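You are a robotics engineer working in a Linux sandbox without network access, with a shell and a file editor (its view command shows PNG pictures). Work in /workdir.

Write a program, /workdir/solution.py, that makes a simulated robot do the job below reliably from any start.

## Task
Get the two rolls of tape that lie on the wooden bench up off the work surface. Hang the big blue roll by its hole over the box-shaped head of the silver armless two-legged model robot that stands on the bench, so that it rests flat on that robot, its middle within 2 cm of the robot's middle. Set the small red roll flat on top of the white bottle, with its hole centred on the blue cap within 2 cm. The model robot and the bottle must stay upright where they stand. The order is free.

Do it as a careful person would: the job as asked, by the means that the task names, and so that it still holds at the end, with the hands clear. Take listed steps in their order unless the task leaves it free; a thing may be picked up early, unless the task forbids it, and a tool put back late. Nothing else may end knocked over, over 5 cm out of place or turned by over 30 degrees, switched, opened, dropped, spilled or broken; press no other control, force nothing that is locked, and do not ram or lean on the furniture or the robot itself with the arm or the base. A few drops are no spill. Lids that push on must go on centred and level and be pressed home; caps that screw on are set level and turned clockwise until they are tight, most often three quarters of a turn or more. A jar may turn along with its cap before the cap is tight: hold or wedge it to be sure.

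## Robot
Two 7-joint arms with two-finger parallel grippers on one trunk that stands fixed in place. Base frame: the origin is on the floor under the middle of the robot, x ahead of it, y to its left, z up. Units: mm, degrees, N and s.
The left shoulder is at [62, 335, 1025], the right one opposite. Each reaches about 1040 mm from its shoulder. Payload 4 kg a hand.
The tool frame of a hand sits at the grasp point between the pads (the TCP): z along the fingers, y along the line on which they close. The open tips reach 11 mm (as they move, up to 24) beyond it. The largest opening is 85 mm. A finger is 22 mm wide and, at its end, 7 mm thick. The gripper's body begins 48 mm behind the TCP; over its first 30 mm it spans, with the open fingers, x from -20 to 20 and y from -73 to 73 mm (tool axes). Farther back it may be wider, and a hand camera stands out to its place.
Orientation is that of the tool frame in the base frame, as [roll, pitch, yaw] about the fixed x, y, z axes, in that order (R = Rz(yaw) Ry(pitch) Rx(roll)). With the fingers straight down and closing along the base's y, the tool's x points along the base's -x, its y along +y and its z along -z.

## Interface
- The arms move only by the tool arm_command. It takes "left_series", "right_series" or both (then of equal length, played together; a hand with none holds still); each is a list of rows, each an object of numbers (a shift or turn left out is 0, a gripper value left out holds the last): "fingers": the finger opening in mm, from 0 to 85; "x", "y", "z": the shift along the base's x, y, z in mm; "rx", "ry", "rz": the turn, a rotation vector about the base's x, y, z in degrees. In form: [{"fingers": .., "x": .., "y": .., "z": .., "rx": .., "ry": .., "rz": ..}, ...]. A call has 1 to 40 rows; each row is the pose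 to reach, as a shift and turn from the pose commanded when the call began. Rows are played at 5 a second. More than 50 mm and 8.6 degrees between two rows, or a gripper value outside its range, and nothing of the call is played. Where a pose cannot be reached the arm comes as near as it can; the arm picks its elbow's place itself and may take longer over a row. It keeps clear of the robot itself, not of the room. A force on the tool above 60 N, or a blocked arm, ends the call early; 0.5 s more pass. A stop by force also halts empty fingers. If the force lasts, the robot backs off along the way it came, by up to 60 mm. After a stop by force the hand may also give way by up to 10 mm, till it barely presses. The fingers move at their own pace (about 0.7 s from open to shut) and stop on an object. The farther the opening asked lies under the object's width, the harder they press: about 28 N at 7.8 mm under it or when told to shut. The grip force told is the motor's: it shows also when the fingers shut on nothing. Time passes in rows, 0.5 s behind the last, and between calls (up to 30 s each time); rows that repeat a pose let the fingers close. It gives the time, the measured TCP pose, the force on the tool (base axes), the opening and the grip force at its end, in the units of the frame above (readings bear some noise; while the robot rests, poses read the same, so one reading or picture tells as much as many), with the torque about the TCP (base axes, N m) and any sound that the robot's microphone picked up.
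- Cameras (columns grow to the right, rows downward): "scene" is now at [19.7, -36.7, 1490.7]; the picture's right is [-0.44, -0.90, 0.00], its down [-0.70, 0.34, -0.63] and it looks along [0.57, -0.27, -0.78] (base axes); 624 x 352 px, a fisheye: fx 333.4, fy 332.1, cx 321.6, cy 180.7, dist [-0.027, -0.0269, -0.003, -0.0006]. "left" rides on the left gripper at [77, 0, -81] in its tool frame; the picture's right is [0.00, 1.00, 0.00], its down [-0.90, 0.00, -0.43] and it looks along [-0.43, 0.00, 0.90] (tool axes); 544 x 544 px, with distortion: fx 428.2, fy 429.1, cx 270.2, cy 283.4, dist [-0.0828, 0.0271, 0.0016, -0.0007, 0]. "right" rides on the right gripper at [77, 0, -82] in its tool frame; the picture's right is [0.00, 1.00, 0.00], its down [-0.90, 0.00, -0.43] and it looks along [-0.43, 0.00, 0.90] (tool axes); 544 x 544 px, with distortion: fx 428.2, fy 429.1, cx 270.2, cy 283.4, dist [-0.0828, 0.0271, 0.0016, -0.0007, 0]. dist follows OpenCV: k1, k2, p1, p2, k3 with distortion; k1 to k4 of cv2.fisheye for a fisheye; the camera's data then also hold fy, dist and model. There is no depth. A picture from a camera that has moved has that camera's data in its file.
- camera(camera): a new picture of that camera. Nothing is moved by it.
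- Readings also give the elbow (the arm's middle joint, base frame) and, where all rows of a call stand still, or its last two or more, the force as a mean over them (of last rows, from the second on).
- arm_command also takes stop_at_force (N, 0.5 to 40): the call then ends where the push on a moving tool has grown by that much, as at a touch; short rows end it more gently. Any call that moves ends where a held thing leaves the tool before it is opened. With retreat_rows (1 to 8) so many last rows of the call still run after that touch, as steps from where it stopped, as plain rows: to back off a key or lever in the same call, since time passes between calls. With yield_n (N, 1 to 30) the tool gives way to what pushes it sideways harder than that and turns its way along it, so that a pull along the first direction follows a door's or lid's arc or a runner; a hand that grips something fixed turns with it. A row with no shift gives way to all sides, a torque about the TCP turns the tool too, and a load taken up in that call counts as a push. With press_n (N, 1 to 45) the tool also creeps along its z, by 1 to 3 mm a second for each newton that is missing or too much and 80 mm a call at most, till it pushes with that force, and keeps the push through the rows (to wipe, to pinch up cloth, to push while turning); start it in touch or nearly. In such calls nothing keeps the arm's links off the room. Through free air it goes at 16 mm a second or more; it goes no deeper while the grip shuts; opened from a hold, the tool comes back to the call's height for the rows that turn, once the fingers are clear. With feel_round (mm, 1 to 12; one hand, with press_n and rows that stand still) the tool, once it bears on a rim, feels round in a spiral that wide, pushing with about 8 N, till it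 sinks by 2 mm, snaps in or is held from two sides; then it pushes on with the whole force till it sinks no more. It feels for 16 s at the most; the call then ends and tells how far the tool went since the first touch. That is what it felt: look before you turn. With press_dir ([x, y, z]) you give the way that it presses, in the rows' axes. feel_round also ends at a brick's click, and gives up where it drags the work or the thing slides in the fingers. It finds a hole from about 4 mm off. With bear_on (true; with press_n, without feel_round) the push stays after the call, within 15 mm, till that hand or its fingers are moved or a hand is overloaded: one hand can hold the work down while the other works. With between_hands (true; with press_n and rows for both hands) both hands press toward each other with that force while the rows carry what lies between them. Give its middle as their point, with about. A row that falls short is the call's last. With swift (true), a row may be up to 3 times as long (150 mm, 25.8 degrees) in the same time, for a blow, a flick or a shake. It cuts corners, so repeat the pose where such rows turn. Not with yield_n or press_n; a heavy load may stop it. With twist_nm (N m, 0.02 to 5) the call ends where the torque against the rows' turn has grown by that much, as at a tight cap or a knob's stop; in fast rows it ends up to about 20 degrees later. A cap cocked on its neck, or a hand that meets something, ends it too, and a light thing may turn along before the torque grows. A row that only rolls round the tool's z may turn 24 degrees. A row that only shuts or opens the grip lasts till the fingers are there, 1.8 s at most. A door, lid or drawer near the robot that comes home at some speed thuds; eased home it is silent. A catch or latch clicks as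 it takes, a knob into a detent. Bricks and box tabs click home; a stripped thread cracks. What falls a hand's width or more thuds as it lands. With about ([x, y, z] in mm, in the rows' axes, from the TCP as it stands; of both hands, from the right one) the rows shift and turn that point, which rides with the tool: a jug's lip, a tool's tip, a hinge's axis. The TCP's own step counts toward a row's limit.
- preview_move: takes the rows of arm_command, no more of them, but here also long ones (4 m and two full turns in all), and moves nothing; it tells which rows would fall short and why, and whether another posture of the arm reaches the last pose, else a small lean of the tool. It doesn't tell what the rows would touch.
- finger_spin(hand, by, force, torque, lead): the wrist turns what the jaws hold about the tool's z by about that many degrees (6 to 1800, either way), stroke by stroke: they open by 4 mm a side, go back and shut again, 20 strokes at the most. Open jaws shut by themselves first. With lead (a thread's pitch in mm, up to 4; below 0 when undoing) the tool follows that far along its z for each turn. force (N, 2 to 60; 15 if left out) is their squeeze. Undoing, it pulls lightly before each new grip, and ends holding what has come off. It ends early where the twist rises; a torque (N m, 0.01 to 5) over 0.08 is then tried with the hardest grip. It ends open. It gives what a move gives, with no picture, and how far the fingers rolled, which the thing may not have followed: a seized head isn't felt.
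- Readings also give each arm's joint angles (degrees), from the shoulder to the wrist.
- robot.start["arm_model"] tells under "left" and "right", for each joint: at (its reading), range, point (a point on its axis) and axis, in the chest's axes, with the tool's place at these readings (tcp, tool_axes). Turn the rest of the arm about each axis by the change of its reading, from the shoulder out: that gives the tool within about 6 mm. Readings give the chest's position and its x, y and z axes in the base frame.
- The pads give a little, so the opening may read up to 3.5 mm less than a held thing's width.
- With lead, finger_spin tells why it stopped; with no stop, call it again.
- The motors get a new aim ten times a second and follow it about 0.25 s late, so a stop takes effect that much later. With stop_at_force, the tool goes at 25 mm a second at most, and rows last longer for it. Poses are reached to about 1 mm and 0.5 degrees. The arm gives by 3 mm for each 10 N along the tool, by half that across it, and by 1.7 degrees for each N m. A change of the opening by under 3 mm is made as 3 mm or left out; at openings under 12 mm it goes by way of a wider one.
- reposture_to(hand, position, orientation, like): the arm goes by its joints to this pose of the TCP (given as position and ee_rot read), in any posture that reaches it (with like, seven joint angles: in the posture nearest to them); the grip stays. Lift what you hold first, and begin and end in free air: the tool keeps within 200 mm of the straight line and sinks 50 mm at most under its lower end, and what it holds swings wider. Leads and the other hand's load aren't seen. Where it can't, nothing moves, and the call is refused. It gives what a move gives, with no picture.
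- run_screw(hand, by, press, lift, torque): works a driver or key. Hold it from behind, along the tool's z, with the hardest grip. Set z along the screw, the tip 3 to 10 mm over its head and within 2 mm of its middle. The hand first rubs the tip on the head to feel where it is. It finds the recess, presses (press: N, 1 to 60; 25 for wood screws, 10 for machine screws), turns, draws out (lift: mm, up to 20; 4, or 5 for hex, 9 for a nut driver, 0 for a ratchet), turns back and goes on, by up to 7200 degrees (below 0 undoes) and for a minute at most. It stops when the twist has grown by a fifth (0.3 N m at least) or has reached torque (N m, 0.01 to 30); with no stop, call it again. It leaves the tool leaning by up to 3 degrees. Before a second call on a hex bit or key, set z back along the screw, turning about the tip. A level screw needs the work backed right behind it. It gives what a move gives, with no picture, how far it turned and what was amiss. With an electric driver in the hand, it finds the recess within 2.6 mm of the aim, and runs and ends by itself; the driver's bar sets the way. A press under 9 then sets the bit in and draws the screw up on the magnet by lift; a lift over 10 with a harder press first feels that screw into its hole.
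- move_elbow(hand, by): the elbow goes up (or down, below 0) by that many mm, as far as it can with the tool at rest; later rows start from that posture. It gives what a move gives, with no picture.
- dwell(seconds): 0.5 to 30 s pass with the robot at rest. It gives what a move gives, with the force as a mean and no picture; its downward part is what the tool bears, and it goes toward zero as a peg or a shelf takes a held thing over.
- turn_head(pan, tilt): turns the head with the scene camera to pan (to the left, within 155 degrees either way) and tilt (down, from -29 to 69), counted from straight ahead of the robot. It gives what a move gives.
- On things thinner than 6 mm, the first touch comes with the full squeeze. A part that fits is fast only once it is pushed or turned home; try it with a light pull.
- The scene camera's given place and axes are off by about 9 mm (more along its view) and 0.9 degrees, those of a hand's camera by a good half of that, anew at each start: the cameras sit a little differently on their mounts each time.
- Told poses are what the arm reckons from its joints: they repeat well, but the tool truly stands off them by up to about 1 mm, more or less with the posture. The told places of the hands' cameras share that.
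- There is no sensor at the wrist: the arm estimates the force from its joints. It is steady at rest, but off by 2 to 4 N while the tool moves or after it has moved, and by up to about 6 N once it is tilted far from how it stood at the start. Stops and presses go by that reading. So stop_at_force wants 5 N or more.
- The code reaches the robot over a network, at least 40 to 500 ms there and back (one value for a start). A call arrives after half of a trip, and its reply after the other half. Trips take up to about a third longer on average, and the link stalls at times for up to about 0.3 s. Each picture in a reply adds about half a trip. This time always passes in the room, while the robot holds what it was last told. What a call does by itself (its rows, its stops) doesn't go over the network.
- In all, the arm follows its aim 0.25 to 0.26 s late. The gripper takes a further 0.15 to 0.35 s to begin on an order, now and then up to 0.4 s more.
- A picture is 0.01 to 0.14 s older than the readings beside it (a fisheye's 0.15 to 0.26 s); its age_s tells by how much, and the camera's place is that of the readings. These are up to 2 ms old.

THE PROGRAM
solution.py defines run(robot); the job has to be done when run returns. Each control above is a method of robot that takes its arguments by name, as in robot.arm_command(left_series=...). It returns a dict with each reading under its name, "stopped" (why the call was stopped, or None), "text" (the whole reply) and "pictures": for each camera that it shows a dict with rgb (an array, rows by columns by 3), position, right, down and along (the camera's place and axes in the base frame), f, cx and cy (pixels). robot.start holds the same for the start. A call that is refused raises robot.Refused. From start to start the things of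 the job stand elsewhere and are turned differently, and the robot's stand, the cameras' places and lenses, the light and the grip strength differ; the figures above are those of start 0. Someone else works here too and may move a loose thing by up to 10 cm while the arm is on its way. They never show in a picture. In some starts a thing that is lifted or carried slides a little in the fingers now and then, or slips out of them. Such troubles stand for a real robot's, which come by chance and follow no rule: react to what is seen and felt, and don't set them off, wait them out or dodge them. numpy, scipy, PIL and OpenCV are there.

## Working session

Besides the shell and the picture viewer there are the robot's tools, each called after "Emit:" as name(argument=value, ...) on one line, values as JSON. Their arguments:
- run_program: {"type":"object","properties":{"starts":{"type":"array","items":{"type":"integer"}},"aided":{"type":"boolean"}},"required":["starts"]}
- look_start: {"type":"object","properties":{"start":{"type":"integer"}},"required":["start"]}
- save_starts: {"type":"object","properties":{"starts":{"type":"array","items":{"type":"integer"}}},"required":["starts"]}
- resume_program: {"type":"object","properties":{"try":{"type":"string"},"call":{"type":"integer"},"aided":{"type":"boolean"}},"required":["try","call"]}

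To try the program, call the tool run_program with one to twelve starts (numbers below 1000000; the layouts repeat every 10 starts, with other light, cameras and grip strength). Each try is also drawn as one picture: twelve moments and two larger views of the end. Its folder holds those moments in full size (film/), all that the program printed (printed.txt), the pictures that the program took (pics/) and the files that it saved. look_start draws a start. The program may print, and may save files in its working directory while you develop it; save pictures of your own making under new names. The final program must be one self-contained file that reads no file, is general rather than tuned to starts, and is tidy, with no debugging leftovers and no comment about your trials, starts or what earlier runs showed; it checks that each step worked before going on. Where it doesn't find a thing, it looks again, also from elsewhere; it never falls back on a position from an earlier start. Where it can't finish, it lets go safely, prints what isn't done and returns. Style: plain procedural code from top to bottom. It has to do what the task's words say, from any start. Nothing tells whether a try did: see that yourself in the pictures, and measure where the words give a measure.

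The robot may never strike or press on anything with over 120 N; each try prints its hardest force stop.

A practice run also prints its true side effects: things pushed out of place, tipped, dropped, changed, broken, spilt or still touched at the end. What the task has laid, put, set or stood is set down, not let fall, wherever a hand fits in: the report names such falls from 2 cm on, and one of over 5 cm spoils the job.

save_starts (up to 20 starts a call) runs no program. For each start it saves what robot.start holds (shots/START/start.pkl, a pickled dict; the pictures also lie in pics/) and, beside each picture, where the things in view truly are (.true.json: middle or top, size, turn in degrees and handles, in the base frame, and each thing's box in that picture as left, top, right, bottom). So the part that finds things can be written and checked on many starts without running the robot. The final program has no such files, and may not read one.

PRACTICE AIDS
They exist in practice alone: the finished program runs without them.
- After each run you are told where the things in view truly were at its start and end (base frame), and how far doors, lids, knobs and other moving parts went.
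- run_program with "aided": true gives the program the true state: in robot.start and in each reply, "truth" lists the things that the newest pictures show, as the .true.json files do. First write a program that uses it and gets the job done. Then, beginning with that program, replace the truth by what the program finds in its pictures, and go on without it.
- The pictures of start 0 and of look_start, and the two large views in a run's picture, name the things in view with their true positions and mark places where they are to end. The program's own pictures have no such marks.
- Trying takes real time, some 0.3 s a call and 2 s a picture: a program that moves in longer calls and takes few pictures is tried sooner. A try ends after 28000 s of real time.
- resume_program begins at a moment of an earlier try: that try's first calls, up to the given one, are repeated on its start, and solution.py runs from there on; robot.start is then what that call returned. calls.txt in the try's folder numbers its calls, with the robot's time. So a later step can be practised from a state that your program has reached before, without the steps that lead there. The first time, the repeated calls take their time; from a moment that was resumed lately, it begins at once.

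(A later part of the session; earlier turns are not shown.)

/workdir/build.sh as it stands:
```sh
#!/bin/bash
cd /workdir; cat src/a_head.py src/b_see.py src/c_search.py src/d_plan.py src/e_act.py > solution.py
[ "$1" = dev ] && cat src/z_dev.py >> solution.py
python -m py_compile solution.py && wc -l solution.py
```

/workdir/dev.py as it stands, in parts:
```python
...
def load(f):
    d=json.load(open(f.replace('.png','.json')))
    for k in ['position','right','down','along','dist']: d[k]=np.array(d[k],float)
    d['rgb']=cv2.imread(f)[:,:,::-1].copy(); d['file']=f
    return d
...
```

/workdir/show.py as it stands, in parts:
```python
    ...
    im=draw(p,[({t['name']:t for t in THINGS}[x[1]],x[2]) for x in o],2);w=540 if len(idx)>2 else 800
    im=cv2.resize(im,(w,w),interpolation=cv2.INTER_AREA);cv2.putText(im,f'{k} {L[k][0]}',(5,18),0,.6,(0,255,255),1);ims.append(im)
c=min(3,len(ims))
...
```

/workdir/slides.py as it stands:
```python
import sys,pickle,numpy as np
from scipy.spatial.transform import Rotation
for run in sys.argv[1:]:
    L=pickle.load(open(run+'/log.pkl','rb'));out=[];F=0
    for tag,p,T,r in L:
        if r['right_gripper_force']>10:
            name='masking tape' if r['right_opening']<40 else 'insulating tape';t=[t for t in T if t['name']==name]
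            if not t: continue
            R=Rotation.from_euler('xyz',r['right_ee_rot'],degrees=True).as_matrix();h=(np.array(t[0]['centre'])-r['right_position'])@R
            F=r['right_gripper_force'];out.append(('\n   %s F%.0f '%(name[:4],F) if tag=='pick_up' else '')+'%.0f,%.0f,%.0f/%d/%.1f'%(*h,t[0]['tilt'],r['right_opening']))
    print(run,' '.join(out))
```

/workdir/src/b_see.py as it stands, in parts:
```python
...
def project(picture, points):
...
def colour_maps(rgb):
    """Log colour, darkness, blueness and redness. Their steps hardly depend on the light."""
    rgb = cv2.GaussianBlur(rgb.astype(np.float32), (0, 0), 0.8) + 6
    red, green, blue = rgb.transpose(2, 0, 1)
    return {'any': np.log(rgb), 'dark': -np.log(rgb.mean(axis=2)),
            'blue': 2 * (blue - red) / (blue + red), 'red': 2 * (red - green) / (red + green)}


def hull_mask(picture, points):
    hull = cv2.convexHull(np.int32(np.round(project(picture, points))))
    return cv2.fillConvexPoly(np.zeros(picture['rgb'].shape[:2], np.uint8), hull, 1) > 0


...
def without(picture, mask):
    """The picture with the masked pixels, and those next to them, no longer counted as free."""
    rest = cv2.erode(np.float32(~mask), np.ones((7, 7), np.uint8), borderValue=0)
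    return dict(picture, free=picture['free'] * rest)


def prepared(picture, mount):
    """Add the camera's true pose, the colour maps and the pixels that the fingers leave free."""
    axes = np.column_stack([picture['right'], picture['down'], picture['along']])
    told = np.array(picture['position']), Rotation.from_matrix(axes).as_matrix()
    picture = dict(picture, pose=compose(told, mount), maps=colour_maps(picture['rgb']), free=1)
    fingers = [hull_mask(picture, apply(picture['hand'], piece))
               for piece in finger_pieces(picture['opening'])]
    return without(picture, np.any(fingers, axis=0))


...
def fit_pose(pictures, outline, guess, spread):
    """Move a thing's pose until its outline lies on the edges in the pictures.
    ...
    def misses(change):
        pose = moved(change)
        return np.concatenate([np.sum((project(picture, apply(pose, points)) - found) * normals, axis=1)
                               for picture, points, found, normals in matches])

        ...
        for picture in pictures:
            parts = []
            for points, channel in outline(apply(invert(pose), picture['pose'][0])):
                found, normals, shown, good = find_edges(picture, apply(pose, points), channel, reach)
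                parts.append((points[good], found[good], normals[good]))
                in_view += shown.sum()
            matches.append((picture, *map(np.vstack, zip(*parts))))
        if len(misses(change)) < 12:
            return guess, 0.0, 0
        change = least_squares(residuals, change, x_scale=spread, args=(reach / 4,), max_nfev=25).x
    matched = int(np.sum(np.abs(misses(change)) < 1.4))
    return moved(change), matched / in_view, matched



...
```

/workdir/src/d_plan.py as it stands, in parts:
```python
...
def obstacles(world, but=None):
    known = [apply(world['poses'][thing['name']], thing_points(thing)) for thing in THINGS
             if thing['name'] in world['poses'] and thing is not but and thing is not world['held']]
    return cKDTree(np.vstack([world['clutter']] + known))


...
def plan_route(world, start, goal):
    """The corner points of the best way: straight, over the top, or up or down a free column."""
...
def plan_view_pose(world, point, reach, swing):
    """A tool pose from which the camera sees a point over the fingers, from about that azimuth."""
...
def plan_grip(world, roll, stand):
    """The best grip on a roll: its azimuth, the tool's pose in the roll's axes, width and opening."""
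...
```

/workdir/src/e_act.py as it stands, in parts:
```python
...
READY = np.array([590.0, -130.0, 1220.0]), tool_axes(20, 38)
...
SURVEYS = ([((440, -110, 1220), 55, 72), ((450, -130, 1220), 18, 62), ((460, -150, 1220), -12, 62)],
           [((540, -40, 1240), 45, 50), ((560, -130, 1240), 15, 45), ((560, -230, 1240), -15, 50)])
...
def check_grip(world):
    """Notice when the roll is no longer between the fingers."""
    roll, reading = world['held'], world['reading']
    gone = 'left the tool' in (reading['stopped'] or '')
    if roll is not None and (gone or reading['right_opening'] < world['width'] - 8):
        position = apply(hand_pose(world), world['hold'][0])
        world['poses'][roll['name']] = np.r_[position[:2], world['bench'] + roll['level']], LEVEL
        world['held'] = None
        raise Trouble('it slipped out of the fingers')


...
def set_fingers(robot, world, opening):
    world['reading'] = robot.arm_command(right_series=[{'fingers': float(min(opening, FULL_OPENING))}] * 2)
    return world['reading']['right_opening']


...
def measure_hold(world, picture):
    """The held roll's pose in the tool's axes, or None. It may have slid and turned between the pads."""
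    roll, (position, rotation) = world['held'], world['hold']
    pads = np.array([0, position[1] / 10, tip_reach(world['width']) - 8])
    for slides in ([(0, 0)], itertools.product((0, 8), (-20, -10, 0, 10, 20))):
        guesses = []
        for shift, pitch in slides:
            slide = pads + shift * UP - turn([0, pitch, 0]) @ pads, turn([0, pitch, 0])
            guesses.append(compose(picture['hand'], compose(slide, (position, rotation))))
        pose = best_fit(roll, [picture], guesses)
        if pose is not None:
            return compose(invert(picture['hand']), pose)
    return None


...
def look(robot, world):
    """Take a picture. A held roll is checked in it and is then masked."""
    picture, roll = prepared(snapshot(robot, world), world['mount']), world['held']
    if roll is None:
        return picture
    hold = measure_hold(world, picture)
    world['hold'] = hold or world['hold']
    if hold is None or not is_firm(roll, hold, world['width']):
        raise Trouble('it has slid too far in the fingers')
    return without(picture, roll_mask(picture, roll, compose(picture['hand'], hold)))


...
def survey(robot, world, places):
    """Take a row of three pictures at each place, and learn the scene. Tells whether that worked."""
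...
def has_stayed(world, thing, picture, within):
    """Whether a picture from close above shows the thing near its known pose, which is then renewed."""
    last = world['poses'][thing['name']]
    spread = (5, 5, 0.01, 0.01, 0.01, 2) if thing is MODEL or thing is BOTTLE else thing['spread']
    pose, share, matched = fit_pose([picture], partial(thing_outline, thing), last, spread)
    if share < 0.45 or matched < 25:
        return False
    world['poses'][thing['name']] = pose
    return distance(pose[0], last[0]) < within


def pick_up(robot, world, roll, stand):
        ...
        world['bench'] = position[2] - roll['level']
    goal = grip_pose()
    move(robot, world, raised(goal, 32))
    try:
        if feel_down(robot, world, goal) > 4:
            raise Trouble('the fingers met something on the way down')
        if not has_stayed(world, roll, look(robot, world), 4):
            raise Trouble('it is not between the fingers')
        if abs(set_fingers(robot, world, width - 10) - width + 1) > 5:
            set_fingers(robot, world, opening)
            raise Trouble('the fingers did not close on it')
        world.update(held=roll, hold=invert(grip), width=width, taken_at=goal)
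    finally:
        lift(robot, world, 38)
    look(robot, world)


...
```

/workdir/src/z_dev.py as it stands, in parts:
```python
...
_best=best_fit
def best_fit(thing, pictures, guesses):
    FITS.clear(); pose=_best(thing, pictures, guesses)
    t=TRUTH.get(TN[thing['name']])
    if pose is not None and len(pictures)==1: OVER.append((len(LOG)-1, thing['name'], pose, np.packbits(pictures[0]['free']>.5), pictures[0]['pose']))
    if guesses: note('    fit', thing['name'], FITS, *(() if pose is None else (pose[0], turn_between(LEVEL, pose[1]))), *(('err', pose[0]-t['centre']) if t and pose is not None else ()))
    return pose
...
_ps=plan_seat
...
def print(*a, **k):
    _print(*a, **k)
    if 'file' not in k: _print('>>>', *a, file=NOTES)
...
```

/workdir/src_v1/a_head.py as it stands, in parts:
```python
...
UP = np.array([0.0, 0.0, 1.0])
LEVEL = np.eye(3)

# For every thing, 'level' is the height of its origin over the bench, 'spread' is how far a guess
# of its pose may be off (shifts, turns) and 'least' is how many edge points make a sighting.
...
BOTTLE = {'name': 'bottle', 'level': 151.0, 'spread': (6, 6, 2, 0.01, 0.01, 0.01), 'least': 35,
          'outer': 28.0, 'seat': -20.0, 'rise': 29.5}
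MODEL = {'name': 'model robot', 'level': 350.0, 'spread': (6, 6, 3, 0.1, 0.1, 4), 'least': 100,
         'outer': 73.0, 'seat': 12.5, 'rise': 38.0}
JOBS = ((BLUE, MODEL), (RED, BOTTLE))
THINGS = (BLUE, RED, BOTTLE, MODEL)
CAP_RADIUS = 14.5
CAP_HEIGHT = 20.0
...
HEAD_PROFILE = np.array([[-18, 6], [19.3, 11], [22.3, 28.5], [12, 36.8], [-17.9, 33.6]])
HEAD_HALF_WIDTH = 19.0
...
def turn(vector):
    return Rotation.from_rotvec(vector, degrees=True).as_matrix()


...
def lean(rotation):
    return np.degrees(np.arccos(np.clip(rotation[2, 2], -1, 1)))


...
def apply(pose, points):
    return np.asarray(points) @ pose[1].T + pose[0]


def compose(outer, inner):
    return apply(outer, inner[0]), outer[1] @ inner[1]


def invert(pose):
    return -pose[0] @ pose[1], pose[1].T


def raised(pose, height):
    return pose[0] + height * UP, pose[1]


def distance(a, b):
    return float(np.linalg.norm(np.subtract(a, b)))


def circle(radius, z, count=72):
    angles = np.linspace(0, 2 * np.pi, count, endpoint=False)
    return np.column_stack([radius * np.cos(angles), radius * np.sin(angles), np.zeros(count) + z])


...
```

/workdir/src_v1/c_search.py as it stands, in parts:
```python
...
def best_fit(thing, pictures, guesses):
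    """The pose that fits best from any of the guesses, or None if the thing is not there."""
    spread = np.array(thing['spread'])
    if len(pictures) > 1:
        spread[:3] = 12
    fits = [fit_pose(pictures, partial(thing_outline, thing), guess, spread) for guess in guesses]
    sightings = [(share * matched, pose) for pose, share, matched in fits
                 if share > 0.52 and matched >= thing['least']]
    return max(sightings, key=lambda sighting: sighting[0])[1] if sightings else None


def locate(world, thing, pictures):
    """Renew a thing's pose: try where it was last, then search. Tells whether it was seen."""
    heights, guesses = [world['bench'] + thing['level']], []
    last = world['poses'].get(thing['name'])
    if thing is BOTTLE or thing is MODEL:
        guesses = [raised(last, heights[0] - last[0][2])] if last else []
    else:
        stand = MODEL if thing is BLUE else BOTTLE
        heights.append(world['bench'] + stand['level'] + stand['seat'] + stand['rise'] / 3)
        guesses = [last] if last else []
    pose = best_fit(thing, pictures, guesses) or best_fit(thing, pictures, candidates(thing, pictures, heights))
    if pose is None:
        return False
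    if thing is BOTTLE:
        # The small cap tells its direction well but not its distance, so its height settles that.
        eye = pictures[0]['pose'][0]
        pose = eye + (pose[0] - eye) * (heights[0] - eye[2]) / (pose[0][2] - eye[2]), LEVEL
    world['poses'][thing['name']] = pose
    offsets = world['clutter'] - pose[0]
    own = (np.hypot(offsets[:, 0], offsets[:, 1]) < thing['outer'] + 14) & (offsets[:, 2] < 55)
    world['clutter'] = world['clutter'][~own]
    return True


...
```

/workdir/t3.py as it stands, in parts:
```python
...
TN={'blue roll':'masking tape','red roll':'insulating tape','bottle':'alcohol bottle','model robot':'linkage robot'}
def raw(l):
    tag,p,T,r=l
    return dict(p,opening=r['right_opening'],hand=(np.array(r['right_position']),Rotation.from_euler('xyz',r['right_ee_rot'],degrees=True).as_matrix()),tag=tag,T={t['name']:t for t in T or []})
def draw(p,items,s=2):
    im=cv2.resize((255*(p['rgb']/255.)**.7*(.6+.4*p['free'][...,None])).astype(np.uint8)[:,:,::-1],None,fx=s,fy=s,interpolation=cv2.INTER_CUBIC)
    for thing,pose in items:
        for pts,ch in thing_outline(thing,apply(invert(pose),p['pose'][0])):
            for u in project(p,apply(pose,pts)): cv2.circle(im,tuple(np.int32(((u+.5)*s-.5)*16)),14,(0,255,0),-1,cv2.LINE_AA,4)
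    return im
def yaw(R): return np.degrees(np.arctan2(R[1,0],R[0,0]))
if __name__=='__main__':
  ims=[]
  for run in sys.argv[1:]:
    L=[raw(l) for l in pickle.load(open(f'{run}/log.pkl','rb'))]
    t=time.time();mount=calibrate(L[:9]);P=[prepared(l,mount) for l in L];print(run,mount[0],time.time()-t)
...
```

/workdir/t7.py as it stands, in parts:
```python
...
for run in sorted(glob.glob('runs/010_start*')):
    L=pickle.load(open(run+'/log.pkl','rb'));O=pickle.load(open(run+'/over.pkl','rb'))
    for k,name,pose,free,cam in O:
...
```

```bash
cd /workdir && python slides.py runs/011_start*; grep -h "stay model\|stay bottle" runs/011_*/notes.txt | awk '{print $2,$3,$4,$5,$6}' | tr '\n' ' '; echo; awk '/red roll/{f=1} f' <(sed -n '45,200p' runs/011_start26/notes.txt) | cut -c1-200 | sed -n 1,50p
```

```text
runs/011_start26 
   mask F40 -5,-45,17/0/20.4 -4,-46,19/4/20.0 -3,-45,19/7/20.0 -4,-46,20/4/20.0 -3,-46,20/4/20.0 -3,-46,20/4/20.0 
   insu F35 -5,0,15/0/61.6 -5,0,15/0/61.2 -5,0,15/0/61.2 -4,0,15/0/61.2 -4,0,14/1/61.2 -5,-0,16/1/61.2
runs/011_start28 
   mask F24 -5,-44,16/1/19.6 -5,-44,18/5/18.9 -3,-44,18/4/18.9 -5,-44,18/4/18.9 -4,-44,18/4/18.9 -4,-44,18/4/18.9 
   insu F28 -5,1,12/0/60.9 -5,0,12/1/60.9 -5,1,11/2/60.4 -5,1,12/2/60.4 -5,1,11/1/60.4 -5,1,11/1/60.4
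runs/011_start29 
   mask F29 -7,45,15/0/20.6 -6,46,17/3/20.3 -6,46,16/4/20.3 -6,45,17/4/20.3 -7,45,17/4/20.3 -6,45,17/4/20.3 
   insu F25 -7,-1,13/0/61.9 -9,0,16/1/61.9 -9,-1,16/1/61.9 -9,-0,16/1/61.9 -9,-0,16/1/61.9 -9,-0,16/1/61.9
runs/011_start31 
   mask F26 -6,-45,17/0/20.4 -5,-45,19/2/20.4 -5,-45,19/1/20.4 -5,-44,18/1/20.4 -5,-45,19/1/20.4 -5,-45,18/1/20.4 
   insu F23 -6,1,14/0/62.1 -6,0,14/0/61.5 -7,1,14/1/60.9 -6,1,14/0/60.9 -6,0,13/0/60.9 -6,-0,14/1/60.9
runs/011_start38 
   mask F27 -4,-44,16/0/19.9 -6,-44,15/0/19.9 -5,-43,15/1/19.9 -6,-43,15/1/19.9 -5,-44,15/1/19.9 -5,-44,16/1/19.9 
   insu F26 -6,0,13/0/60.9 -5,1,12/1/60.9 -5,1,13/0/60.9 -5,1,13/0/60.9 -4,1,13/1/60.9 -5,1,12/1/60.9
runs/011_start39 
   mask F17 -5,45,16/0/20.3 -6,45,16/1/20.3 -7,44,16/1/20.3 -5,45,15/1/20.3 -6,45,16/1/20.3 -6,45,17/1/20.3 
   insu F18 -15,0,22/1/61.9 
   insu F20 -12,0,19/1/61.9 -12,-0,19/1/61.9 -12,0,19/1/61.9 -12,1,20/1/61.9 -12,0,19/2/61.9 -12,0,19/0/61.9
model robot True [(0.73, 73)] model robot True [(0.7, 77)] bottle True [(0.74, 53)] [585.1 bottle True [(0.76, 55)] [584.8 model robot True [(0.76, 47)] model robot True [(0.66, 46)] bottle True [(0.76, 38)] [719.8 bottle True [(0.68, 49)] [719.8 model robot True [(0.92, 73)] model robot True [(0.79, 69)] bottle True [(0.97, 70)] [671. bottle True [(0.93, 67)] [671.1 model robot True [(0.8, 69)] model robot True [(0.87, 77)] bottle True [(0.86, 62)] [670.8 bottle True [(0.74, 53)] [670.4 model robot True [(0.77, 46)] model robot True [(0.68, 45)] bottle True [(0.76, 55)] [719.2 bottle True [(0.81, 58)] [719.1 model robot True [(0.71, 53)] model robot True [(0.64, 54)] bottle True [(0.61, 44)] [670.1 bottle True [(0.81, 58)] [670.1 
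    fit red roll [(0.82, 178)] [684.5  56.2 730. ] [-0.2 -0.2  0. ] err [0.5 0.2 1. ]
  grip az 102 [-4.8  0.  13.9] tilt 35 62.0 84.0
move t=123 [685.5  51.5 782. ] via [[686.0, -39.0, 847.0], [686.0, -39.0, 782.0]] miss [-0.4  0.2 -0.5] j [  3  82 -63  37  29  67  74] F [1.3, 0.6, -1.2] o 84.0 
pic 22 pick_up
    stay red roll True [(0.86, 185)] [684.9  56.1 729.7] [0.8 0.  0. ] err [0.9 0.1 0.7]
move t=125 [685.9  51.4 775.6] via [] miss [ 0.1 -0.1  0.2] j [  3  83 -63  37  29  67  75] F [1.2, 1.9, -0.4] o 84.0 
move t=129 [685.9  51.4 743.6] via [] miss [-0.2 -0.1  0.3] j [  4  86 -62  36  29  66  77] F [0.7, 1.4, -0.3] o 84.0 
pic 23 pick_up
    stay red roll True [(0.89, 181)] [684.7  55.8 729.5] [ 0.5 -0.3  0. ] err [ 0.7 -0.2  0.5]
move t=133 [685.7  51.3 782.3] via [] miss [ 0.2 -0.2 -0.2] j [  4  82 -62  36  28  68  75] F [1.0, 2.7, -0.8] o 61.6 
pic 24 pick_up
    fit red roll [(0.87, 161)] [685.4  56.3 767.5] [ -0.   -0.6 102.5] err [0.4 0.3 0.5]
    hold [-4.1  0.7 14.9] tilt 34.8 droop -0.5 depth 15.7
move t=140 [ 482.   -27.3 1005.2] via [[686.0, -39.0, 782.0], [686.0, -39.0, 1005.0]] miss [ 0.2 -0.4 -0.1] j [  7  14 -34 112  24  22 -21] F [-2.3, 1.0, 0.5] o 61.2 
pic 25 set_on/find
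    fit red roll [(0.87, 161)] [486.2 -24.4 990.2] [-0.6 -0.2 36.1] err [0.2 0.6 0.2]
    hold [-4.2 -0.4 15.2] tilt 34.8 droop -0.6 depth 15.5
    fit bottle [(0.96, 69)] [586.1  52.8 869.8] [-0. -0.  0.] err [ 1.1  0.8 75.8]
  seat cost 0.00 [  0.   0. -20.] [ 0.   0.  36.5] slope 0
move t=143 [581.8  48.9 907.6] via [[482.0, -28.0, 1005.0], [582.0, 49.0, 1005.0]] miss [ 0.1  0.5 -0.7] j [ 23  35 -18  97  38  16 -33] F [-1.9, -0.8, 1.8] o 61.2 
pic 26 set_on
    fit red roll [(0.9, 169)] [585.9  52.7 892.2] [-0.1  0.  36.3] err [-0.1  0.7  0.2]
    hold [-4.1 -0.2 15. ] tilt 34.8 droop -0.4 depth 15.6
    stay bottle True [(0.74, 53)] [585.1  52.2 871.2] [-0.  0. -1.] err [ 0.1  0.2 77.2]
move t=146 [581.1  49.  899.4] via [] miss [-0.4 -0.1  0.3] j [ 24  36 -16  98  39  14 -35] F [-1.3, 1.2, -0.6] o 61.2 
pic 27 set_on
    fit red roll [(0.89, 164)] [584.6  52.3 885.1] [-0.2 -0.  35.7] err [-0.4  0.3  0.1]
    hold [-4.1 -0.4 15. ] tilt 34.7 droop -0.5 depth 15.7
    stay bottle True [(0.76, 55)] [584.8  52.3 871.2] [-0.   0.  -1.2] err [-0.2  0.3 77.2]
move t=148 [580.8  48.9 885.3] via [] miss [ 0.3  0.3 -0.2] j [ 26  37 -14  98  39  12 -36] F [-0.9, 0.2, 0.7] o 61.2 
pic 28 set_on
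    fit red roll [(0.87, 161)] [584.7  52.7 870.4] [-0.2  1.2 35.2] err [-0.3  0.7 -0.6]
    hold [-4.3 -0.6 15. ] tilt 35.7 droop -0.6 depth 15.7
move t=151 [581.   48.6 873.8] via [] miss [ 0.2 -0.1  0.7] j [ 29  37  -8 101  41   7 -39] F [-0.5, 1.1, 1.4] o 61.2 
pic 29 set_on
    fit red roll [(0.63, 118)] [584.1  51.8 860.1] [-2.3 12.9 35.1] err [-0.9 -0.2  1.1]
    hold [-5.  -0.9 14.2] tilt 48.7 droop 1.0 depth 16.3
move t=154 [579.2  47.5 864.8] via [] miss [-0.8  0.3  1.8] j [ 55  41  27 114  27 -25 -37] F [0.6, 0.6, 3.1] o 61.2 
move t=158 [579.3  47.1 905.8] via [] miss [-0.3  0.1 -0. ] j [ 53  35  23 113  31 -18 -38] F [0.1, 0.5, -0.4] o 78.0 
move t=160 [470.6 -31.6 975. ] via [] miss [-0.2  0.5  0.5] j [ 21  13 -16 122  40   6 -38] F [-1.1, -0.1, 1.6] o 78.0 
pic 30 find
    fit red roll [(0.68, 146)] [587.   53.4 848.9] [ 2.7 -4.3 -0. ] err [ 1.   1.4 -1.1]
move t=165 [ 679.1  -85.7 1204.5] via [] miss [ 0.2 -0.6 -0.5] j [  0  25 -36  63  22  56 -12] F [-1.9, -0.4, -0.1] o 78.0 
pic 31 find
    fit blue roll [(0.77, 167)] [ 809.9  -33.  1083.3] [ 0.  -0.6 -0. ] err [-0.1  0.   1.3]
move t=169 [473.4 -30.6 970.4] via [] miss [-0.5  0.1 -0.3] j [ 24  13 -12 123  38   4 -37] F [-0.9, -1.3, 0.5] o 78.0 
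pic 32 find
    fit red roll [(0.69, 148)] [586.8  53.5 849.3] [ 2.3 -4.7 -0. ] err [ 0.8  1.5 -0.7]
move t=175 [ 590. -130. 1220.] via [[563.0, -30.0, 970.0], [563.0, -30.0, 1220.0]] miss [0.4 0.  0.3] j [ -6  10 -34  76  11  56  -8] F [-0.9, 0.0, 0.8] o 78.0 
>>> Done: the blue roll is on the model robot
```

```bash
cd /workdir && grep -v "^pic.*survey" runs/011_start39/notes.txt | grep -n "hold\|>>>\|grip az\|seat\|^pic\|left the" | cut -c1-170 | tr '\n' '|' | sed 's/|[0-9]*:pic/\npic/g' | cut -c1-220
```

```text
18:pic 9 find|20:  grip az 19 [-6.7 45.  16.3] tilt 40 21.92402324193879 43.92402324193879
pic 10 pick_up
pic 11 pick_up|29:>>> blue roll: it slipped out of the fingers
pic 12 find|33:  grip az 19 [-6.7 45.  16.3] tilt 40 21.92402324193879 43.92402324193879
pic 13 pick_up|37:>>> blue roll: it is not where it was
pic 14 find|42:  grip az 14 [-6.7 45.  16.3] tilt 40 21.92402324193879 43.92402324193879
pic 15 pick_up
pic 16 pick_up
pic 17 pick_up|53:    hold [-6.4 45.8 17.1] tilt 39.7 droop -1.8 depth 18.9
pic 18 set_on/find|57:    hold [-6.6 45.4 17. ] tilt 39.9 droop -1.0 depth 19.5|59:  seat cost 0.29 [ 0.   7.  12.5] [ 0.   0.  -2.9] slope 0
pic 19 set_on|63:    hold [-7.1 45.1 16.9] tilt 40.2 droop -1.6 depth 18.7
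pic 20 set_on|68:    hold [-6.1 45.3 16.5] tilt 39.7 droop -1.6 depth 19.7
pic 21 set_on|73:    hold [-6.8 45.2 17. ] tilt 39.7 droop -1.8 depth 18.7
pic 22 set_on|77:    hold [-6.3 45.3 16.8] tilt 39.4 droop -1.8 depth 19.2
pic 23 find
pic 24 find|86:  grip az 33 [-4.9  0.  13.4] tilt 45 62.0 84.0
pic 25 pick_up
pic 26 pick_up
pic 27 pick_up|97:    hold [-16.    0.3  22.9] tilt 44.6 droop 0.4 depth 2.3|101:>>> red roll: it has slid too far in the fingers
pic 28 find|105:  grip az 33 [-4.9  0.  13.4] tilt 45 62.0 84.0
pic 29 pick_up
pic 30 pick_up
pic 31 pick_up|116:    hold [-12.1   0.1  20.1] tilt 44.6 droop -1.4 depth 7.1
pic 32 set_on/find|120:    hold [-12.4   0.3  20.3] tilt 43.8 droop -1.2 depth 6.7|122:  seat cost 0.00 [  0.   0. -20.] [ 0.   0.  36.7] slope 0
pic 33 set_on|126:    hold [-12.3   0.1  19.8] tilt 45.1 droop -0.5 depth 7.1
pic 34 set_on|131:    hold [-12.5   0.4  20.5] tilt 43.1 droop -0.5 depth 6.4
pic 35 set_on|136:    hold [-12.6   0.5  20. ] tilt 45.1 droop -1.7 depth 6.7
pic 36 set_on|140:    hold [-12.6   0.3  20. ] tilt 45.4 droop -2.1 depth 6.7
pic 37 find
pic 38 find
pic 39 find|153:>>> Done: the blue roll is on the model robot|154:>>> Done: the red roll is on the bottle|
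```

```bash
cd /workdir && cat > zoom.py <<'EOF'
# zoom.py RUN i j ... : crops round the last fitted thing
exec(open('t3.py').read().split("if __name__")[0])
run=sys.argv[1];L=pickle.load(open(run+'/log.pkl','rb'));O=pickle.load(open(run+'/over.pkl','rb'));ims=[]
for k in map(int,sys.argv[2:]):
    p=raw(L[k]);o=[x for x in O if x[0]==k];p['pose']=o[-1][4];p['free']=np.ones((544,544))
    th={t['name']:t for t in THINGS}[o[0][1]];c=project(p,o[0][2][0]);r=int(1.35*th['outer']*430/distance(p['pose'][0],o[0][2][0]));x,y=np.clip(np.int32(c)-r,0,544-2*r)
    im=draw(p,[(th,o[0][2])],3)[3*y:3*(y+2*r),3*x:3*(x+2*r)];im=cv2.resize(im,(530,530),interpolation=cv2.INTER_AREA);cv2.putText(im,f'{k} {L[k][0]}',(5,18),0,.6,(0,255,255),1);ims.append(im)
c=min(3,len(ims))
while len(ims)%c: ims.append(ims[0]*0)
cv2.imwrite('v/a.png',np.vstack([np.hstack(ims[i:i+c]) for i in range(0,len(ims),c)]))
EOF
python zoom.py runs/011_start26 28 29 30
```

```text
(no output)
```

View /workdir/v/a.png

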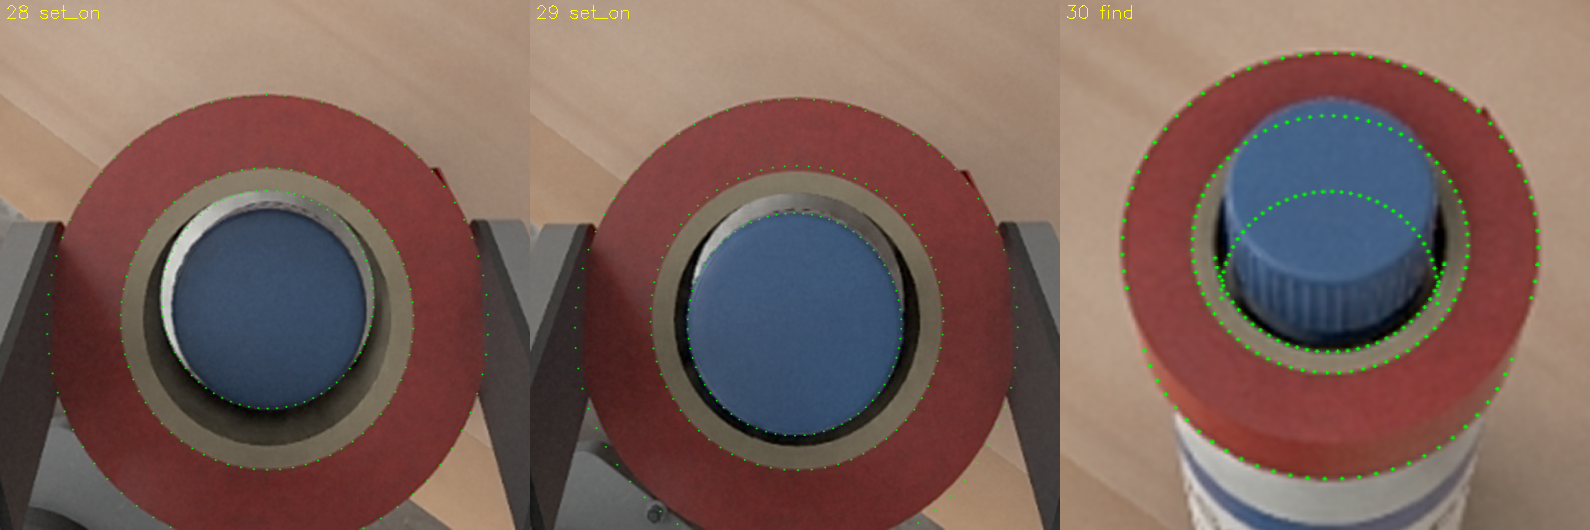

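```bash
cd /workdir && python - <<'EOF'
def sub(path, old, new):
    s=open(path).read(); assert s.count(old)==1, (path, old[:60], s.count(old)); open(path,'w').write(s.replace(old,new))
sub('src/b_see.py','''def prepared(picture, mount):''','''def without_pegs(picture, poses):
    """The picture without the cap and the head, whose edges could be taken for those of a roll's hole."""
    cap = np.vstack([circle(CAP_RADIUS + 1, z) for z in (0, -CAP_HEIGHT)])
    head = [(x, y, z) for x, z in HEAD_PROFILE for y in (-HEAD_HALF_WIDTH, HEAD_HALF_WIDTH)]
    for stand, peg in ((BOTTLE, cap), (MODEL, head)):
        if stand['name'] in poses:
            points = apply(poses[stand['name']], peg)
            if apply(invert(picture['pose']), points)[:, 2].min() > 30:
                picture = without(picture, hull_mask(picture, points))
    return picture


def prepared(picture, mount):''')
sub('src/c_search.py','''        guesses = [last] if last else []
    pose = best_fit''','''        guesses = [last] if last else []
        pictures = [without_pegs(picture, world['poses']) for picture in pictures]
    pose = best_fit''')
sub('src/e_act.py',"hold = measure_hold(world, picture)","hold = measure_hold(world, without_pegs(picture, world['poses']))")
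EOF
cat > t11.py <<'EOF'
exec(open('t3.py').read().split("if __name__")[0])
TH={t['name']:t for t in THINGS};E={}
for run in sorted(glob.glob('runs/01[01]_start*')):
    L=pickle.load(open(run+'/log.pkl','rb'));O=pickle.load(open(run+'/over.pkl','rb'));poses={};last={}
    for k,name,pose,free,cam in O:
        if 'roll' not in name: poses[name]=pose;continue
        p=raw(L[k]);th=TH[name];t=p['T'].get(TN[name])
        if t and t['centre'][2]>800 and t['tilt']<3 and p['tag'] in('set_on','find') and name in last:
            p['pose']=cam;p['maps']=colour_maps(p['rgb']);p['free']=np.unpackbits(free).reshape(544,544).astype(np.float32)
            g=(np.array(t['centre'])+[1,.5,.5],LEVEL);r=[]
            for q in (p,without_pegs(p,poses)):
                f=fit_pose([q],partial(thing_outline,th),g,np.array(th['spread']));r+=[lean(f[0][1]),distance(f[0][0],t['centre']),f[1],f[2]]
            E.setdefault((name,p['tag']),[]).append(r)
        last[name]=pose
np.set_printoptions(precision=2)
for k,v in E.items(): v=np.array(v);print(k,len(v),'\n mean',v.mean(0),'\n max ',v.max(0),'\n min ',v.min(0))
EOF
python t11.py
```

```text
('blue roll', 'set_on') 45 
 mean [ 0.5   1.57  0.8  83.13  0.51  1.58  0.82 81.96] 
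 max  [ 1.32  3.26  0.96 99.    1.37  3.1   0.96 95.  ] 
 min  [ 0.02  0.43  0.6  62.    0.02  0.43  0.67 64.  ]
('blue roll', 'find') 28 
 mean [  0.79   1.44   0.7  152.07   0.78   1.44   0.75 143.43] 
 max  [  1.69   2.5    0.86 185.     1.72   2.43   0.9  177.  ] 
 min  [  0.23   0.55   0.48 103.     0.19   0.69   0.5   94.  ]
('red roll', 'set_on') 56 
 mean [  0.79   1.22   0.79 155.21   0.81   1.29   0.86 139.12] 
 max  [  2.63   2.54   0.94 187.     2.38   2.54   0.97 183.  ] 
 min  [  0.09   0.27   0.62 125.     0.08   0.29   0.69 103.  ]
('red roll', 'find') 20 
 mean [  1.48   3.19   0.68 146.25   1.61   3.4    0.88  83.55] 
 max  [  2.29   4.52   0.75 161.     3.2    4.8    0.97  92.  ] 
 min  [  0.56   2.01   0.57 123.     0.14   2.     0.77  72.  ]
```

```bash
cd /workdir && grep -H "fit .* roll \[([^)]*)\] " runs/01[01]_*/notes.txt | sed 's/runs\///; s/\/notes.txt: *fit//' | awk '{s=$4; gsub(/[\[(,]/,"",s); if (s+0<0.64) print}' | cut -c1-150; grep -H "stay .* roll" runs/01[01]_*/notes.txt | sed 's/runs\///; s/\/notes.txt: *stay//' | awk '{s=$5; gsub(/[\[(,]/,"",s); if (s+0<0.64) print}' | cut -c1-150
```

```text
010_start22 blue roll [(0.59, 127)] [ 863.2  -59.7 1080.7] [-0.   0.   9.2] err [ 0.2 -0.7 -1.3]
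010_start23 blue roll [(0.55, 119)] [ 851.8  -60.1 1082.4] [-0.5 -0.8 10.2] err [-0.2  0.9  0.4]
010_start23 red roll [(0.61, 120)] [719.8 119.4 858. ] [-1.4  0.3 30.9] err [-0.2  0.4 -1. ]
010_start23 red roll [(0.61, 132)] [721.7 121.7 847.7] [ 1.3 -0.2 30.9] err [ 1.7  1.7 -3.3]
010_start23 blue roll [(0.52, 113)] [ 852.4  -60.5 1082.2] [-0.1 -0.2 10.2] err [0.4 0.5 0.2]
010_start23 red roll [(0.62, 135)] [721.8 121.4 847.5] [ 0.7 -0.5 30.9] err [ 1.8  1.4 -3.5]
010_start25 blue roll [(0.63, 66)] [ 810.   -20.8 1088.5] [ 0.5 -0.1 16.2] err [ 1.   0.2 -2.5]
010_start28 blue roll [(0.59, 128)] [ 791.1  -19.6 1082.9] [-0.3 -1.6 23.2] err [1.1 0.4 0.9]
010_start28 red roll [(0.62, 135)] [722.5 121.  849.2] [-1.7  0.6 29.3] err [ 2.5  2.  -1.8]
011_start26 red roll [(0.63, 118)] [584.1  51.8 860.1] [-2.3 12.9 35.1] err [-0.9 -0.2  1.1]
011_start28 blue roll [(0.63, 137)] [ 799.6  -38.4 1083.8] [ 0.7 -1.1 -0. ] err [1.6 0.6 1.8]
011_start28 blue roll [(0.61, 132)] [ 799.9  -38.4 1083.5] [ 0.9 -1.   0. ] err [1.9 0.6 1.5]
011_start31 red roll [(0.63, 136)] [672.  171.  849.2] [ 0.6 -0.3  0. ] err [ 2.   1.  -1.8]
011_start39 blue roll [(0.62, 64)] [ 810.7  -69.5 1090.4] [-0.2 -0.6 14.6] err [-0.3 -0.5 -0.6]
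011_start39 red roll [(0.62, 134)] [672.1 120.7 846.8] [ 0.5 -0.7 -0. ] err [ 2.1  0.7 -3.2]
011_start39 red roll [(0.54, 117)] [671.8 120.8 847.5] [ 0.4 -1.  -0. ] err [ 1.8  0.8 -2.5]
010_start20 red roll False [(0.0, 0)] [578.8 -21.  729.2] [-0.  -0.2 -0. ] err [-36.2  77.    0.2]
010_start22 blue roll False [(0.0, 0)] [ 699.2 -170.7  732. ] [ 0.6 -0.1  0. ] err [-16.8 -69.7  -0. ]
010_start25 blue roll False [(0.0, 0)] [ 650.8 -170.3  732.3] [ 0.1 -0.   0. ] err [-61.2  75.7   0.3]
011_start26 blue roll False [(0.0, 0)] [ 650.1 -119.6  733.1] [-0.5 -0.3 -0. ] err [-12.9 -61.6   1.1]
011_start31 blue roll False [(0.0, 0)] [639.8 -79.9 732.5] [ 0.1 -0.3 -0. ] err [-8.2 68.1  0.5]
011_start39 blue roll False [(0.0, 0)] [ 629.8 -135.5  732.1] [-0.5 -0.2  0. ] err [-8.2 53.5  0.1]
011_start39 blue roll True [(0.58, 89)] [ 638.6 -189.4  731.9] [-0.2  0.8 -0. ] err [ 0.6 -0.4 -0.1]
```

```bash
cd /workdir && k=$(grep -B1 "fit blue roll \[(0.52" runs/010_start23/notes.txt | head -1 | awk '{print $2}'); python zoom.py runs/010_start23 $k; cp v/a.png v/b.png; python zoom.py runs/011_start39 15 38;  python -c "
import cv2,numpy as np;cv2.imwrite('v/a.png',np.hstack([cv2.imread('v/b.png'),cv2.imread('v/a.png')]))"
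```

```text
(no output)
```

View /workdir/v/a.png

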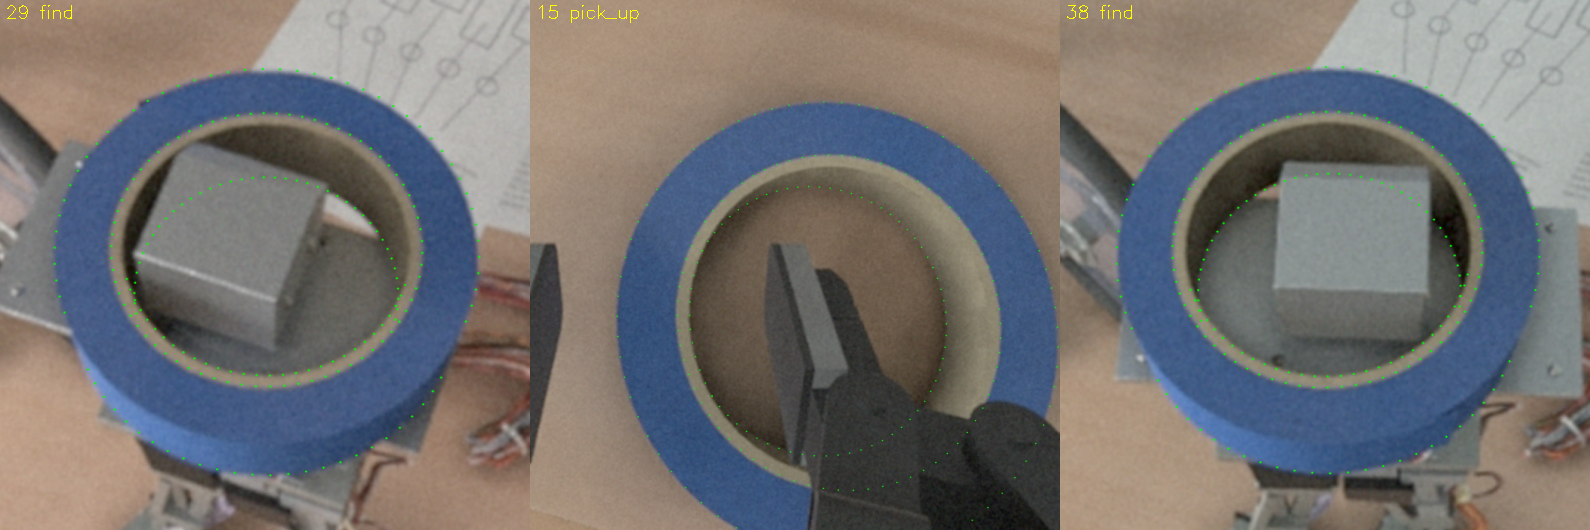

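```bash
cd /workdir && cat > t12.py <<'EOF'
S=open('t3.py').read().split("if __name__")[0];exec(S)
src=open('src/b_see.py').read().replace("matched = int(np.sum(np.abs(misses(change)) < 1.4))","matched = np.array([np.sum(np.abs(misses(change)) < t) for t in (1.4,1.8,2.2)])").replace("return guess, 0.0, 0","return guess, np.zeros(3), np.zeros(3)");exec(src)
TH={t['name']:t for t in THINGS};E={};rng=np.random.default_rng(0)
for run in sorted(glob.glob('runs/01[01]_start*')):
    L=pickle.load(open(run+'/log.pkl','rb'));O=pickle.load(open(run+'/over.pkl','rb'));poses={}
    for k,name,pose,free,cam in O:
        p=raw(L[k]);th=TH[name];t=p['T'].get(TN[name])
        if 'roll' not in name: poses[name]=pose
        if not t or distance(t['centre'][:2],pose[0][:2])>8: continue
        p['pose']=cam;p['maps']=colour_maps(p['rgb']);p['free']=np.unpackbits(free).reshape(544,544).astype(np.float32)
        if 'roll' in name: p=without_pegs(p,poses)
        for j in range(3):
            a=rng.uniform(0,6.3);d=rng.uniform(15,50)
            g=pose if j==0 else (pose[0]+[d*np.cos(a),d*np.sin(a),0],pose[1])
            f=fit_pose([p],partial(thing_outline,th),g,np.array(th['spread']))
            ok=distance(f[0][0],pose[0])<4
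            if j==0 or (distance(f[0][0][:2],pose[0][:2])>7 and f[2][0]>=20): E.setdefault((name,p['tag'].split('/')[-1],j==0),[]).append(f[1])
np.set_printoptions(precision=2)
for k,v in sorted(E.items()): v=np.array(v);print(k,len(v),'mean',v.mean(0),*(('min',v.min(0)) if k[2] else ('max',v.max(0))))
EOF
python t12.py
```

```text
('blue roll', 'find', False) 86 mean [0.15 0.16 0.17] max [0.3 0.3 0.3]
('blue roll', 'find', True) 75 mean [0.75 0.76 0.77] min [0.5  0.52 0.54]
('blue roll', 'pick_up', False) 8 mean [0.2  0.21 0.21] max [0.3  0.31 0.33]
('blue roll', 'pick_up', True) 65 mean [0.77 0.78 0.78] min [0.58 0.6  0.61]
('blue roll', 'set_on', False) 19 mean [0.21 0.22 0.22] max [0.34 0.34 0.34]
('blue roll', 'set_on', True) 59 mean [0.82 0.82 0.82] min [0.69 0.69 0.69]
('bottle', 'find', True) 14 mean [0.96 0.96 0.96] min [0.89 0.89 0.89]
('bottle', 'set_on', True) 28 mean [0.96 0.96 0.96] min [0.88 0.89 0.89]
('model robot', 'find', False) 39 mean [0.21 0.23 0.24] max [0.44 0.44 0.45]
('model robot', 'find', True) 20 mean [0.77 0.79 0.8 ] min [0.63 0.67 0.67]
('model robot', 'set_on', False) 19 mean [0.32 0.33 0.34] max [0.56 0.56 0.56]
('model robot', 'set_on', True) 31 mean [0.74 0.75 0.76] min [0.57 0.58 0.58]
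('red roll', 'find', False) 42 mean [0.13 0.14 0.14] max [0.3  0.33 0.33]
('red roll', 'find', True) 58 mean [0.85 0.86 0.86] min [0.69 0.71 0.71]
('red roll', 'pick_up', False) 21 mean [0.13 0.13 0.13] max [0.18 0.19 0.21]
('red roll', 'pick_up', True) 45 mean [0.81 0.82 0.82] min [0.67 0.69 0.69]
('red roll', 'set_on', False) 10 mean [0.17 0.17 0.18] max [0.27 0.28 0.28]
('red roll', 'set_on', True) 56 mean [0.86 0.86 0.87] min [0.67 0.67 0.67]
```

```bash
cd /workdir && python - <<'EOF'
def sub(path, old, new):
    s=open(path).read(); assert s.count(old)==1, (path, old[:60], s.count(old)); open(path,'w').write(s.replace(old,new))
A='src/a_head.py';C='src/c_search.py';E='src/e_act.py'
s=open(A).read();a=s.index("# For every thing");b=s.index("JOBS =")
s=s[:a]+'''# For every thing, 'level' is the height of its origin over the bench, and 'spread' is how far a guess
# of its pose may be off (shifts, turns). A sighting needs a 'share' of its edge points in view to
# match, and at 'least' so many. A roll's origin is its middle; 'outer', 'core' and 'hole' are radii.
ROLL = {'spread': (6, 6, 6, 6, 6, 0.01), 'share': 0.44, 'least': 45}
BLUE = dict(ROLL, name='blue roll', colour='blue', level=12.5, height=25.0, outer=56.0, core=41.0, hole=38.0)
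RED = dict(ROLL, name='red roll', colour='red', level=9.5, height=19.0, outer=31.0, core=20.5, hole=17.3)

# The bottle's origin is the top of its cap, the model's is the top of its shoulder plate.
# A roll rests with its middle 'seat' over that origin, and is free of the stand 'rise' higher up.
BOTTLE = dict(name='bottle', spread=(6, 6, 2, 0.01, 0.01, 0.01), share=0.52, least=35,
              level=151.0, outer=28.0, seat=-20.0, rise=29.5)
MODEL = dict(name='model robot', spread=(6, 6, 3, 0.1, 0.1, 4), share=0.52, least=100,
             level=350.0, outer=73.0, seat=12.5, rise=38.0)
'''+s[b:]
open(A,'w').write(s)
sub(C,"def best_fit(thing, pictures, guesses):","def best_fit(thing, pictures, guesses, enough=0):")
sub(C,"if share > 0.52 and matched","if share > max(enough, thing['share']) and matched")
sub(E,"""    for slides in ([(0, 0)], itertools.product((0, 8), (-20, -10, 0, 10, 20))):""","""    for slides, enough in (([(0, 0)], 0.68), (itertools.product((0, 8), (-20, -10, 0, 10, 20)), 0.52)):""")
sub(E,"pose = best_fit(roll, [picture], guesses)","pose = best_fit(roll, [picture], guesses, enough)")
sub(E,"if share < 0.45 or matched < 25:","if share < 0.9 * thing['share'] or matched < 25:")
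sub(E,"set_fingers(robot, world, width - 10)","set_fingers(robot, world, width - 14)")
sub('src/z_dev.py',"""def best_fit(thing, pictures, guesses):
    FITS.clear(); pose=_best(thing, pictures, guesses)""","""def best_fit(thing, pictures, guesses, *a):
    FITS.clear(); pose=_best(thing, pictures, guesses, *a)""")
EOF
cat > t13.py <<'EOF'
# build worlds from logged surveys
exec(open('t3.py').read().split("if __name__")[0]);exec(open('src/d_plan.py').read());exec(open('src/e_act.py').read())
W={}
for run in sorted(glob.glob('runs/010_start*'))+['runs/011_start31']:
    L=[raw(l) for l in pickle.load(open(run+'/log.pkl','rb'))[:9]];it=iter(L)
    move=lambda *a,**k:0;reposture=move;snapshot=lambda *a:next(it)
    w={'poses':{},'held':None,'hold':None};print(run,survey(None,w,SURVEYS[0]),list(w['poses']),round(w['bench'],1),len(w['clutter']));W[int(run[-1])]=w
pickle.dump(W,open('worlds.pkl','wb'))
EOF
time python t13.py
```

```text
runs/010_start20 True ['blue roll', 'red roll', 'bottle', 'model robot'] 722.0 14041
runs/010_start22 True ['blue roll', 'red roll', 'bottle', 'model robot'] 719.8 13847
runs/010_start23 True ['blue roll', 'red roll', 'bottle', 'model robot'] 718.8 9922
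runs/010_start24 True ['blue roll', 'red roll', 'bottle', 'model robot'] 721.7 12221
runs/010_start25 True ['blue roll', 'red roll', 'bottle', 'model robot'] 721.1 14346
runs/010_start26 True ['blue roll', 'red roll', 'bottle', 'model robot'] 721.3 16015
runs/010_start27 True ['blue roll', 'red roll', 'bottle', 'model robot'] 719.1 12485
runs/010_start28 True ['blue roll', 'red roll', 'bottle', 'model robot'] 719.6 4437
runs/010_start29 True ['blue roll', 'red roll', 'bottle', 'model robot'] 722.7 7354
runs/011_start31 True ['blue roll', 'red roll', 'bottle', 'model robot'] 720.2 11093
real	2m0.739s
user	1m51.730s
sys	0m10.497s
```

```bash
cd /workdir && cat > t14.py <<'EOF'
exec(open('t3.py').read().split("if __name__")[0]);exec(open('src/d_plan.py').read());exec(open('src/e_act.py').read())
import copy
W=pickle.load(open('worlds.pkl','rb'));ims=[];_ps=plan_seat;cache={}
def plan_seat(w,roll,stand,hold,width):
    key=(lay,roll['name'],hold[0].round(2).tobytes())
    if key not in cache: cache[key]=_ps(w,roll,stand,hold,width)
    return cache[key]
def px(p): return int((330-p[1])*.5),int((1000-p[0])*.5)
for lay in map(int,sys.argv[2:]):
    w0=W[lay];im=np.full((300,390,3),255,np.uint8)
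    for p in obstacles(w0).data[np.argsort(obstacles(w0).data[:,2])]: cv2.circle(im,px(p),1,(int(max(0,220-(p[2]-720)*.55)),)*3,-1)
    for roll,stand in JOBS:
        w=dict(w0,poses=dict(w0['poses']),reading={'right_opening':85.})
        if roll is RED: w['poses'][BLUE['name']]=raised(w['poses'][MODEL['name']],12.5)
        tree=obstacles(w,but=roll);low=cKDTree(tree.data[tree.data[:,2]<790][:,:2]);p0=w0['poses'][roll['name']][0];n=bad=0
        for dx,dy in itertools.product(range(-100,101,25),repeat=2):
            p=p0+[dx,dy,0]
            if np.hypot(dx,dy)>101 or low.query(p[:2],k=3)[0][-1]<roll['outer']+2: continue
            w['poses'][roll['name']]=p,LEVEL;n+=1;col=(0,200,0)
            try:
                az,g,wd,o=plan_grip(w,roll,stand);goal=raised(compose((p,turn(az*UP)),g),38)
                col=(255,0,255);v=plan_view_pose(w,p,270,0) or plan_view_pose(w,p,380,40) or READY;w['reading']={'right_opening':o};plan_route(w,v,goal);col=(0,200,0)
            except Trouble as e: bad+=1;col=(0,0,255) if col==(0,200,0) else col
            cv2.circle(im,px(p),3,col,-1 if roll is RED else 1)
        print(lay,roll['name'],bad,'/',n,flush=True)
    cv2.putText(im,str(lay),(5,18),0,.6,(0,0,0),1);ims.append(im)
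cv2.imwrite(sys.argv[1],np.hstack(ims))
EOF
(python t14.py v/m1.png 0 1 2 3 4 > v/m1.txt &  python t14.py v/m2.png 5 6 7 8 9 > v/m2.txt; wait); cat v/m1.txt v/m2.txt | tr '\n' ';'; python -c "
import cv2,numpy as np;cv2.imwrite('v/a.png',np.vstack([cv2.imread('v/m1.png'),cv2.imread('v/m2.png')]))"
```

```text
0 blue roll 0 / 22;0 red roll 0 / 47;1 blue roll 0 / 40;1 red roll 0 / 45;2 blue roll 0 / 45;2 red roll 1 / 44;3 blue roll 0 / 28;3 red roll 2 / 41;4 blue roll 0 / 27;4 red roll 1 / 41;5 blue roll 0 / 22;5 red roll 0 / 45;6 blue roll 0 / 32;6 red roll 8 / 36;7 blue roll 0 / 31;7 red roll 1 / 45;8 blue roll 0 / 24;8 red roll 0 / 44;9 blue roll 0 / 45;9 red roll 0 / 45;
```

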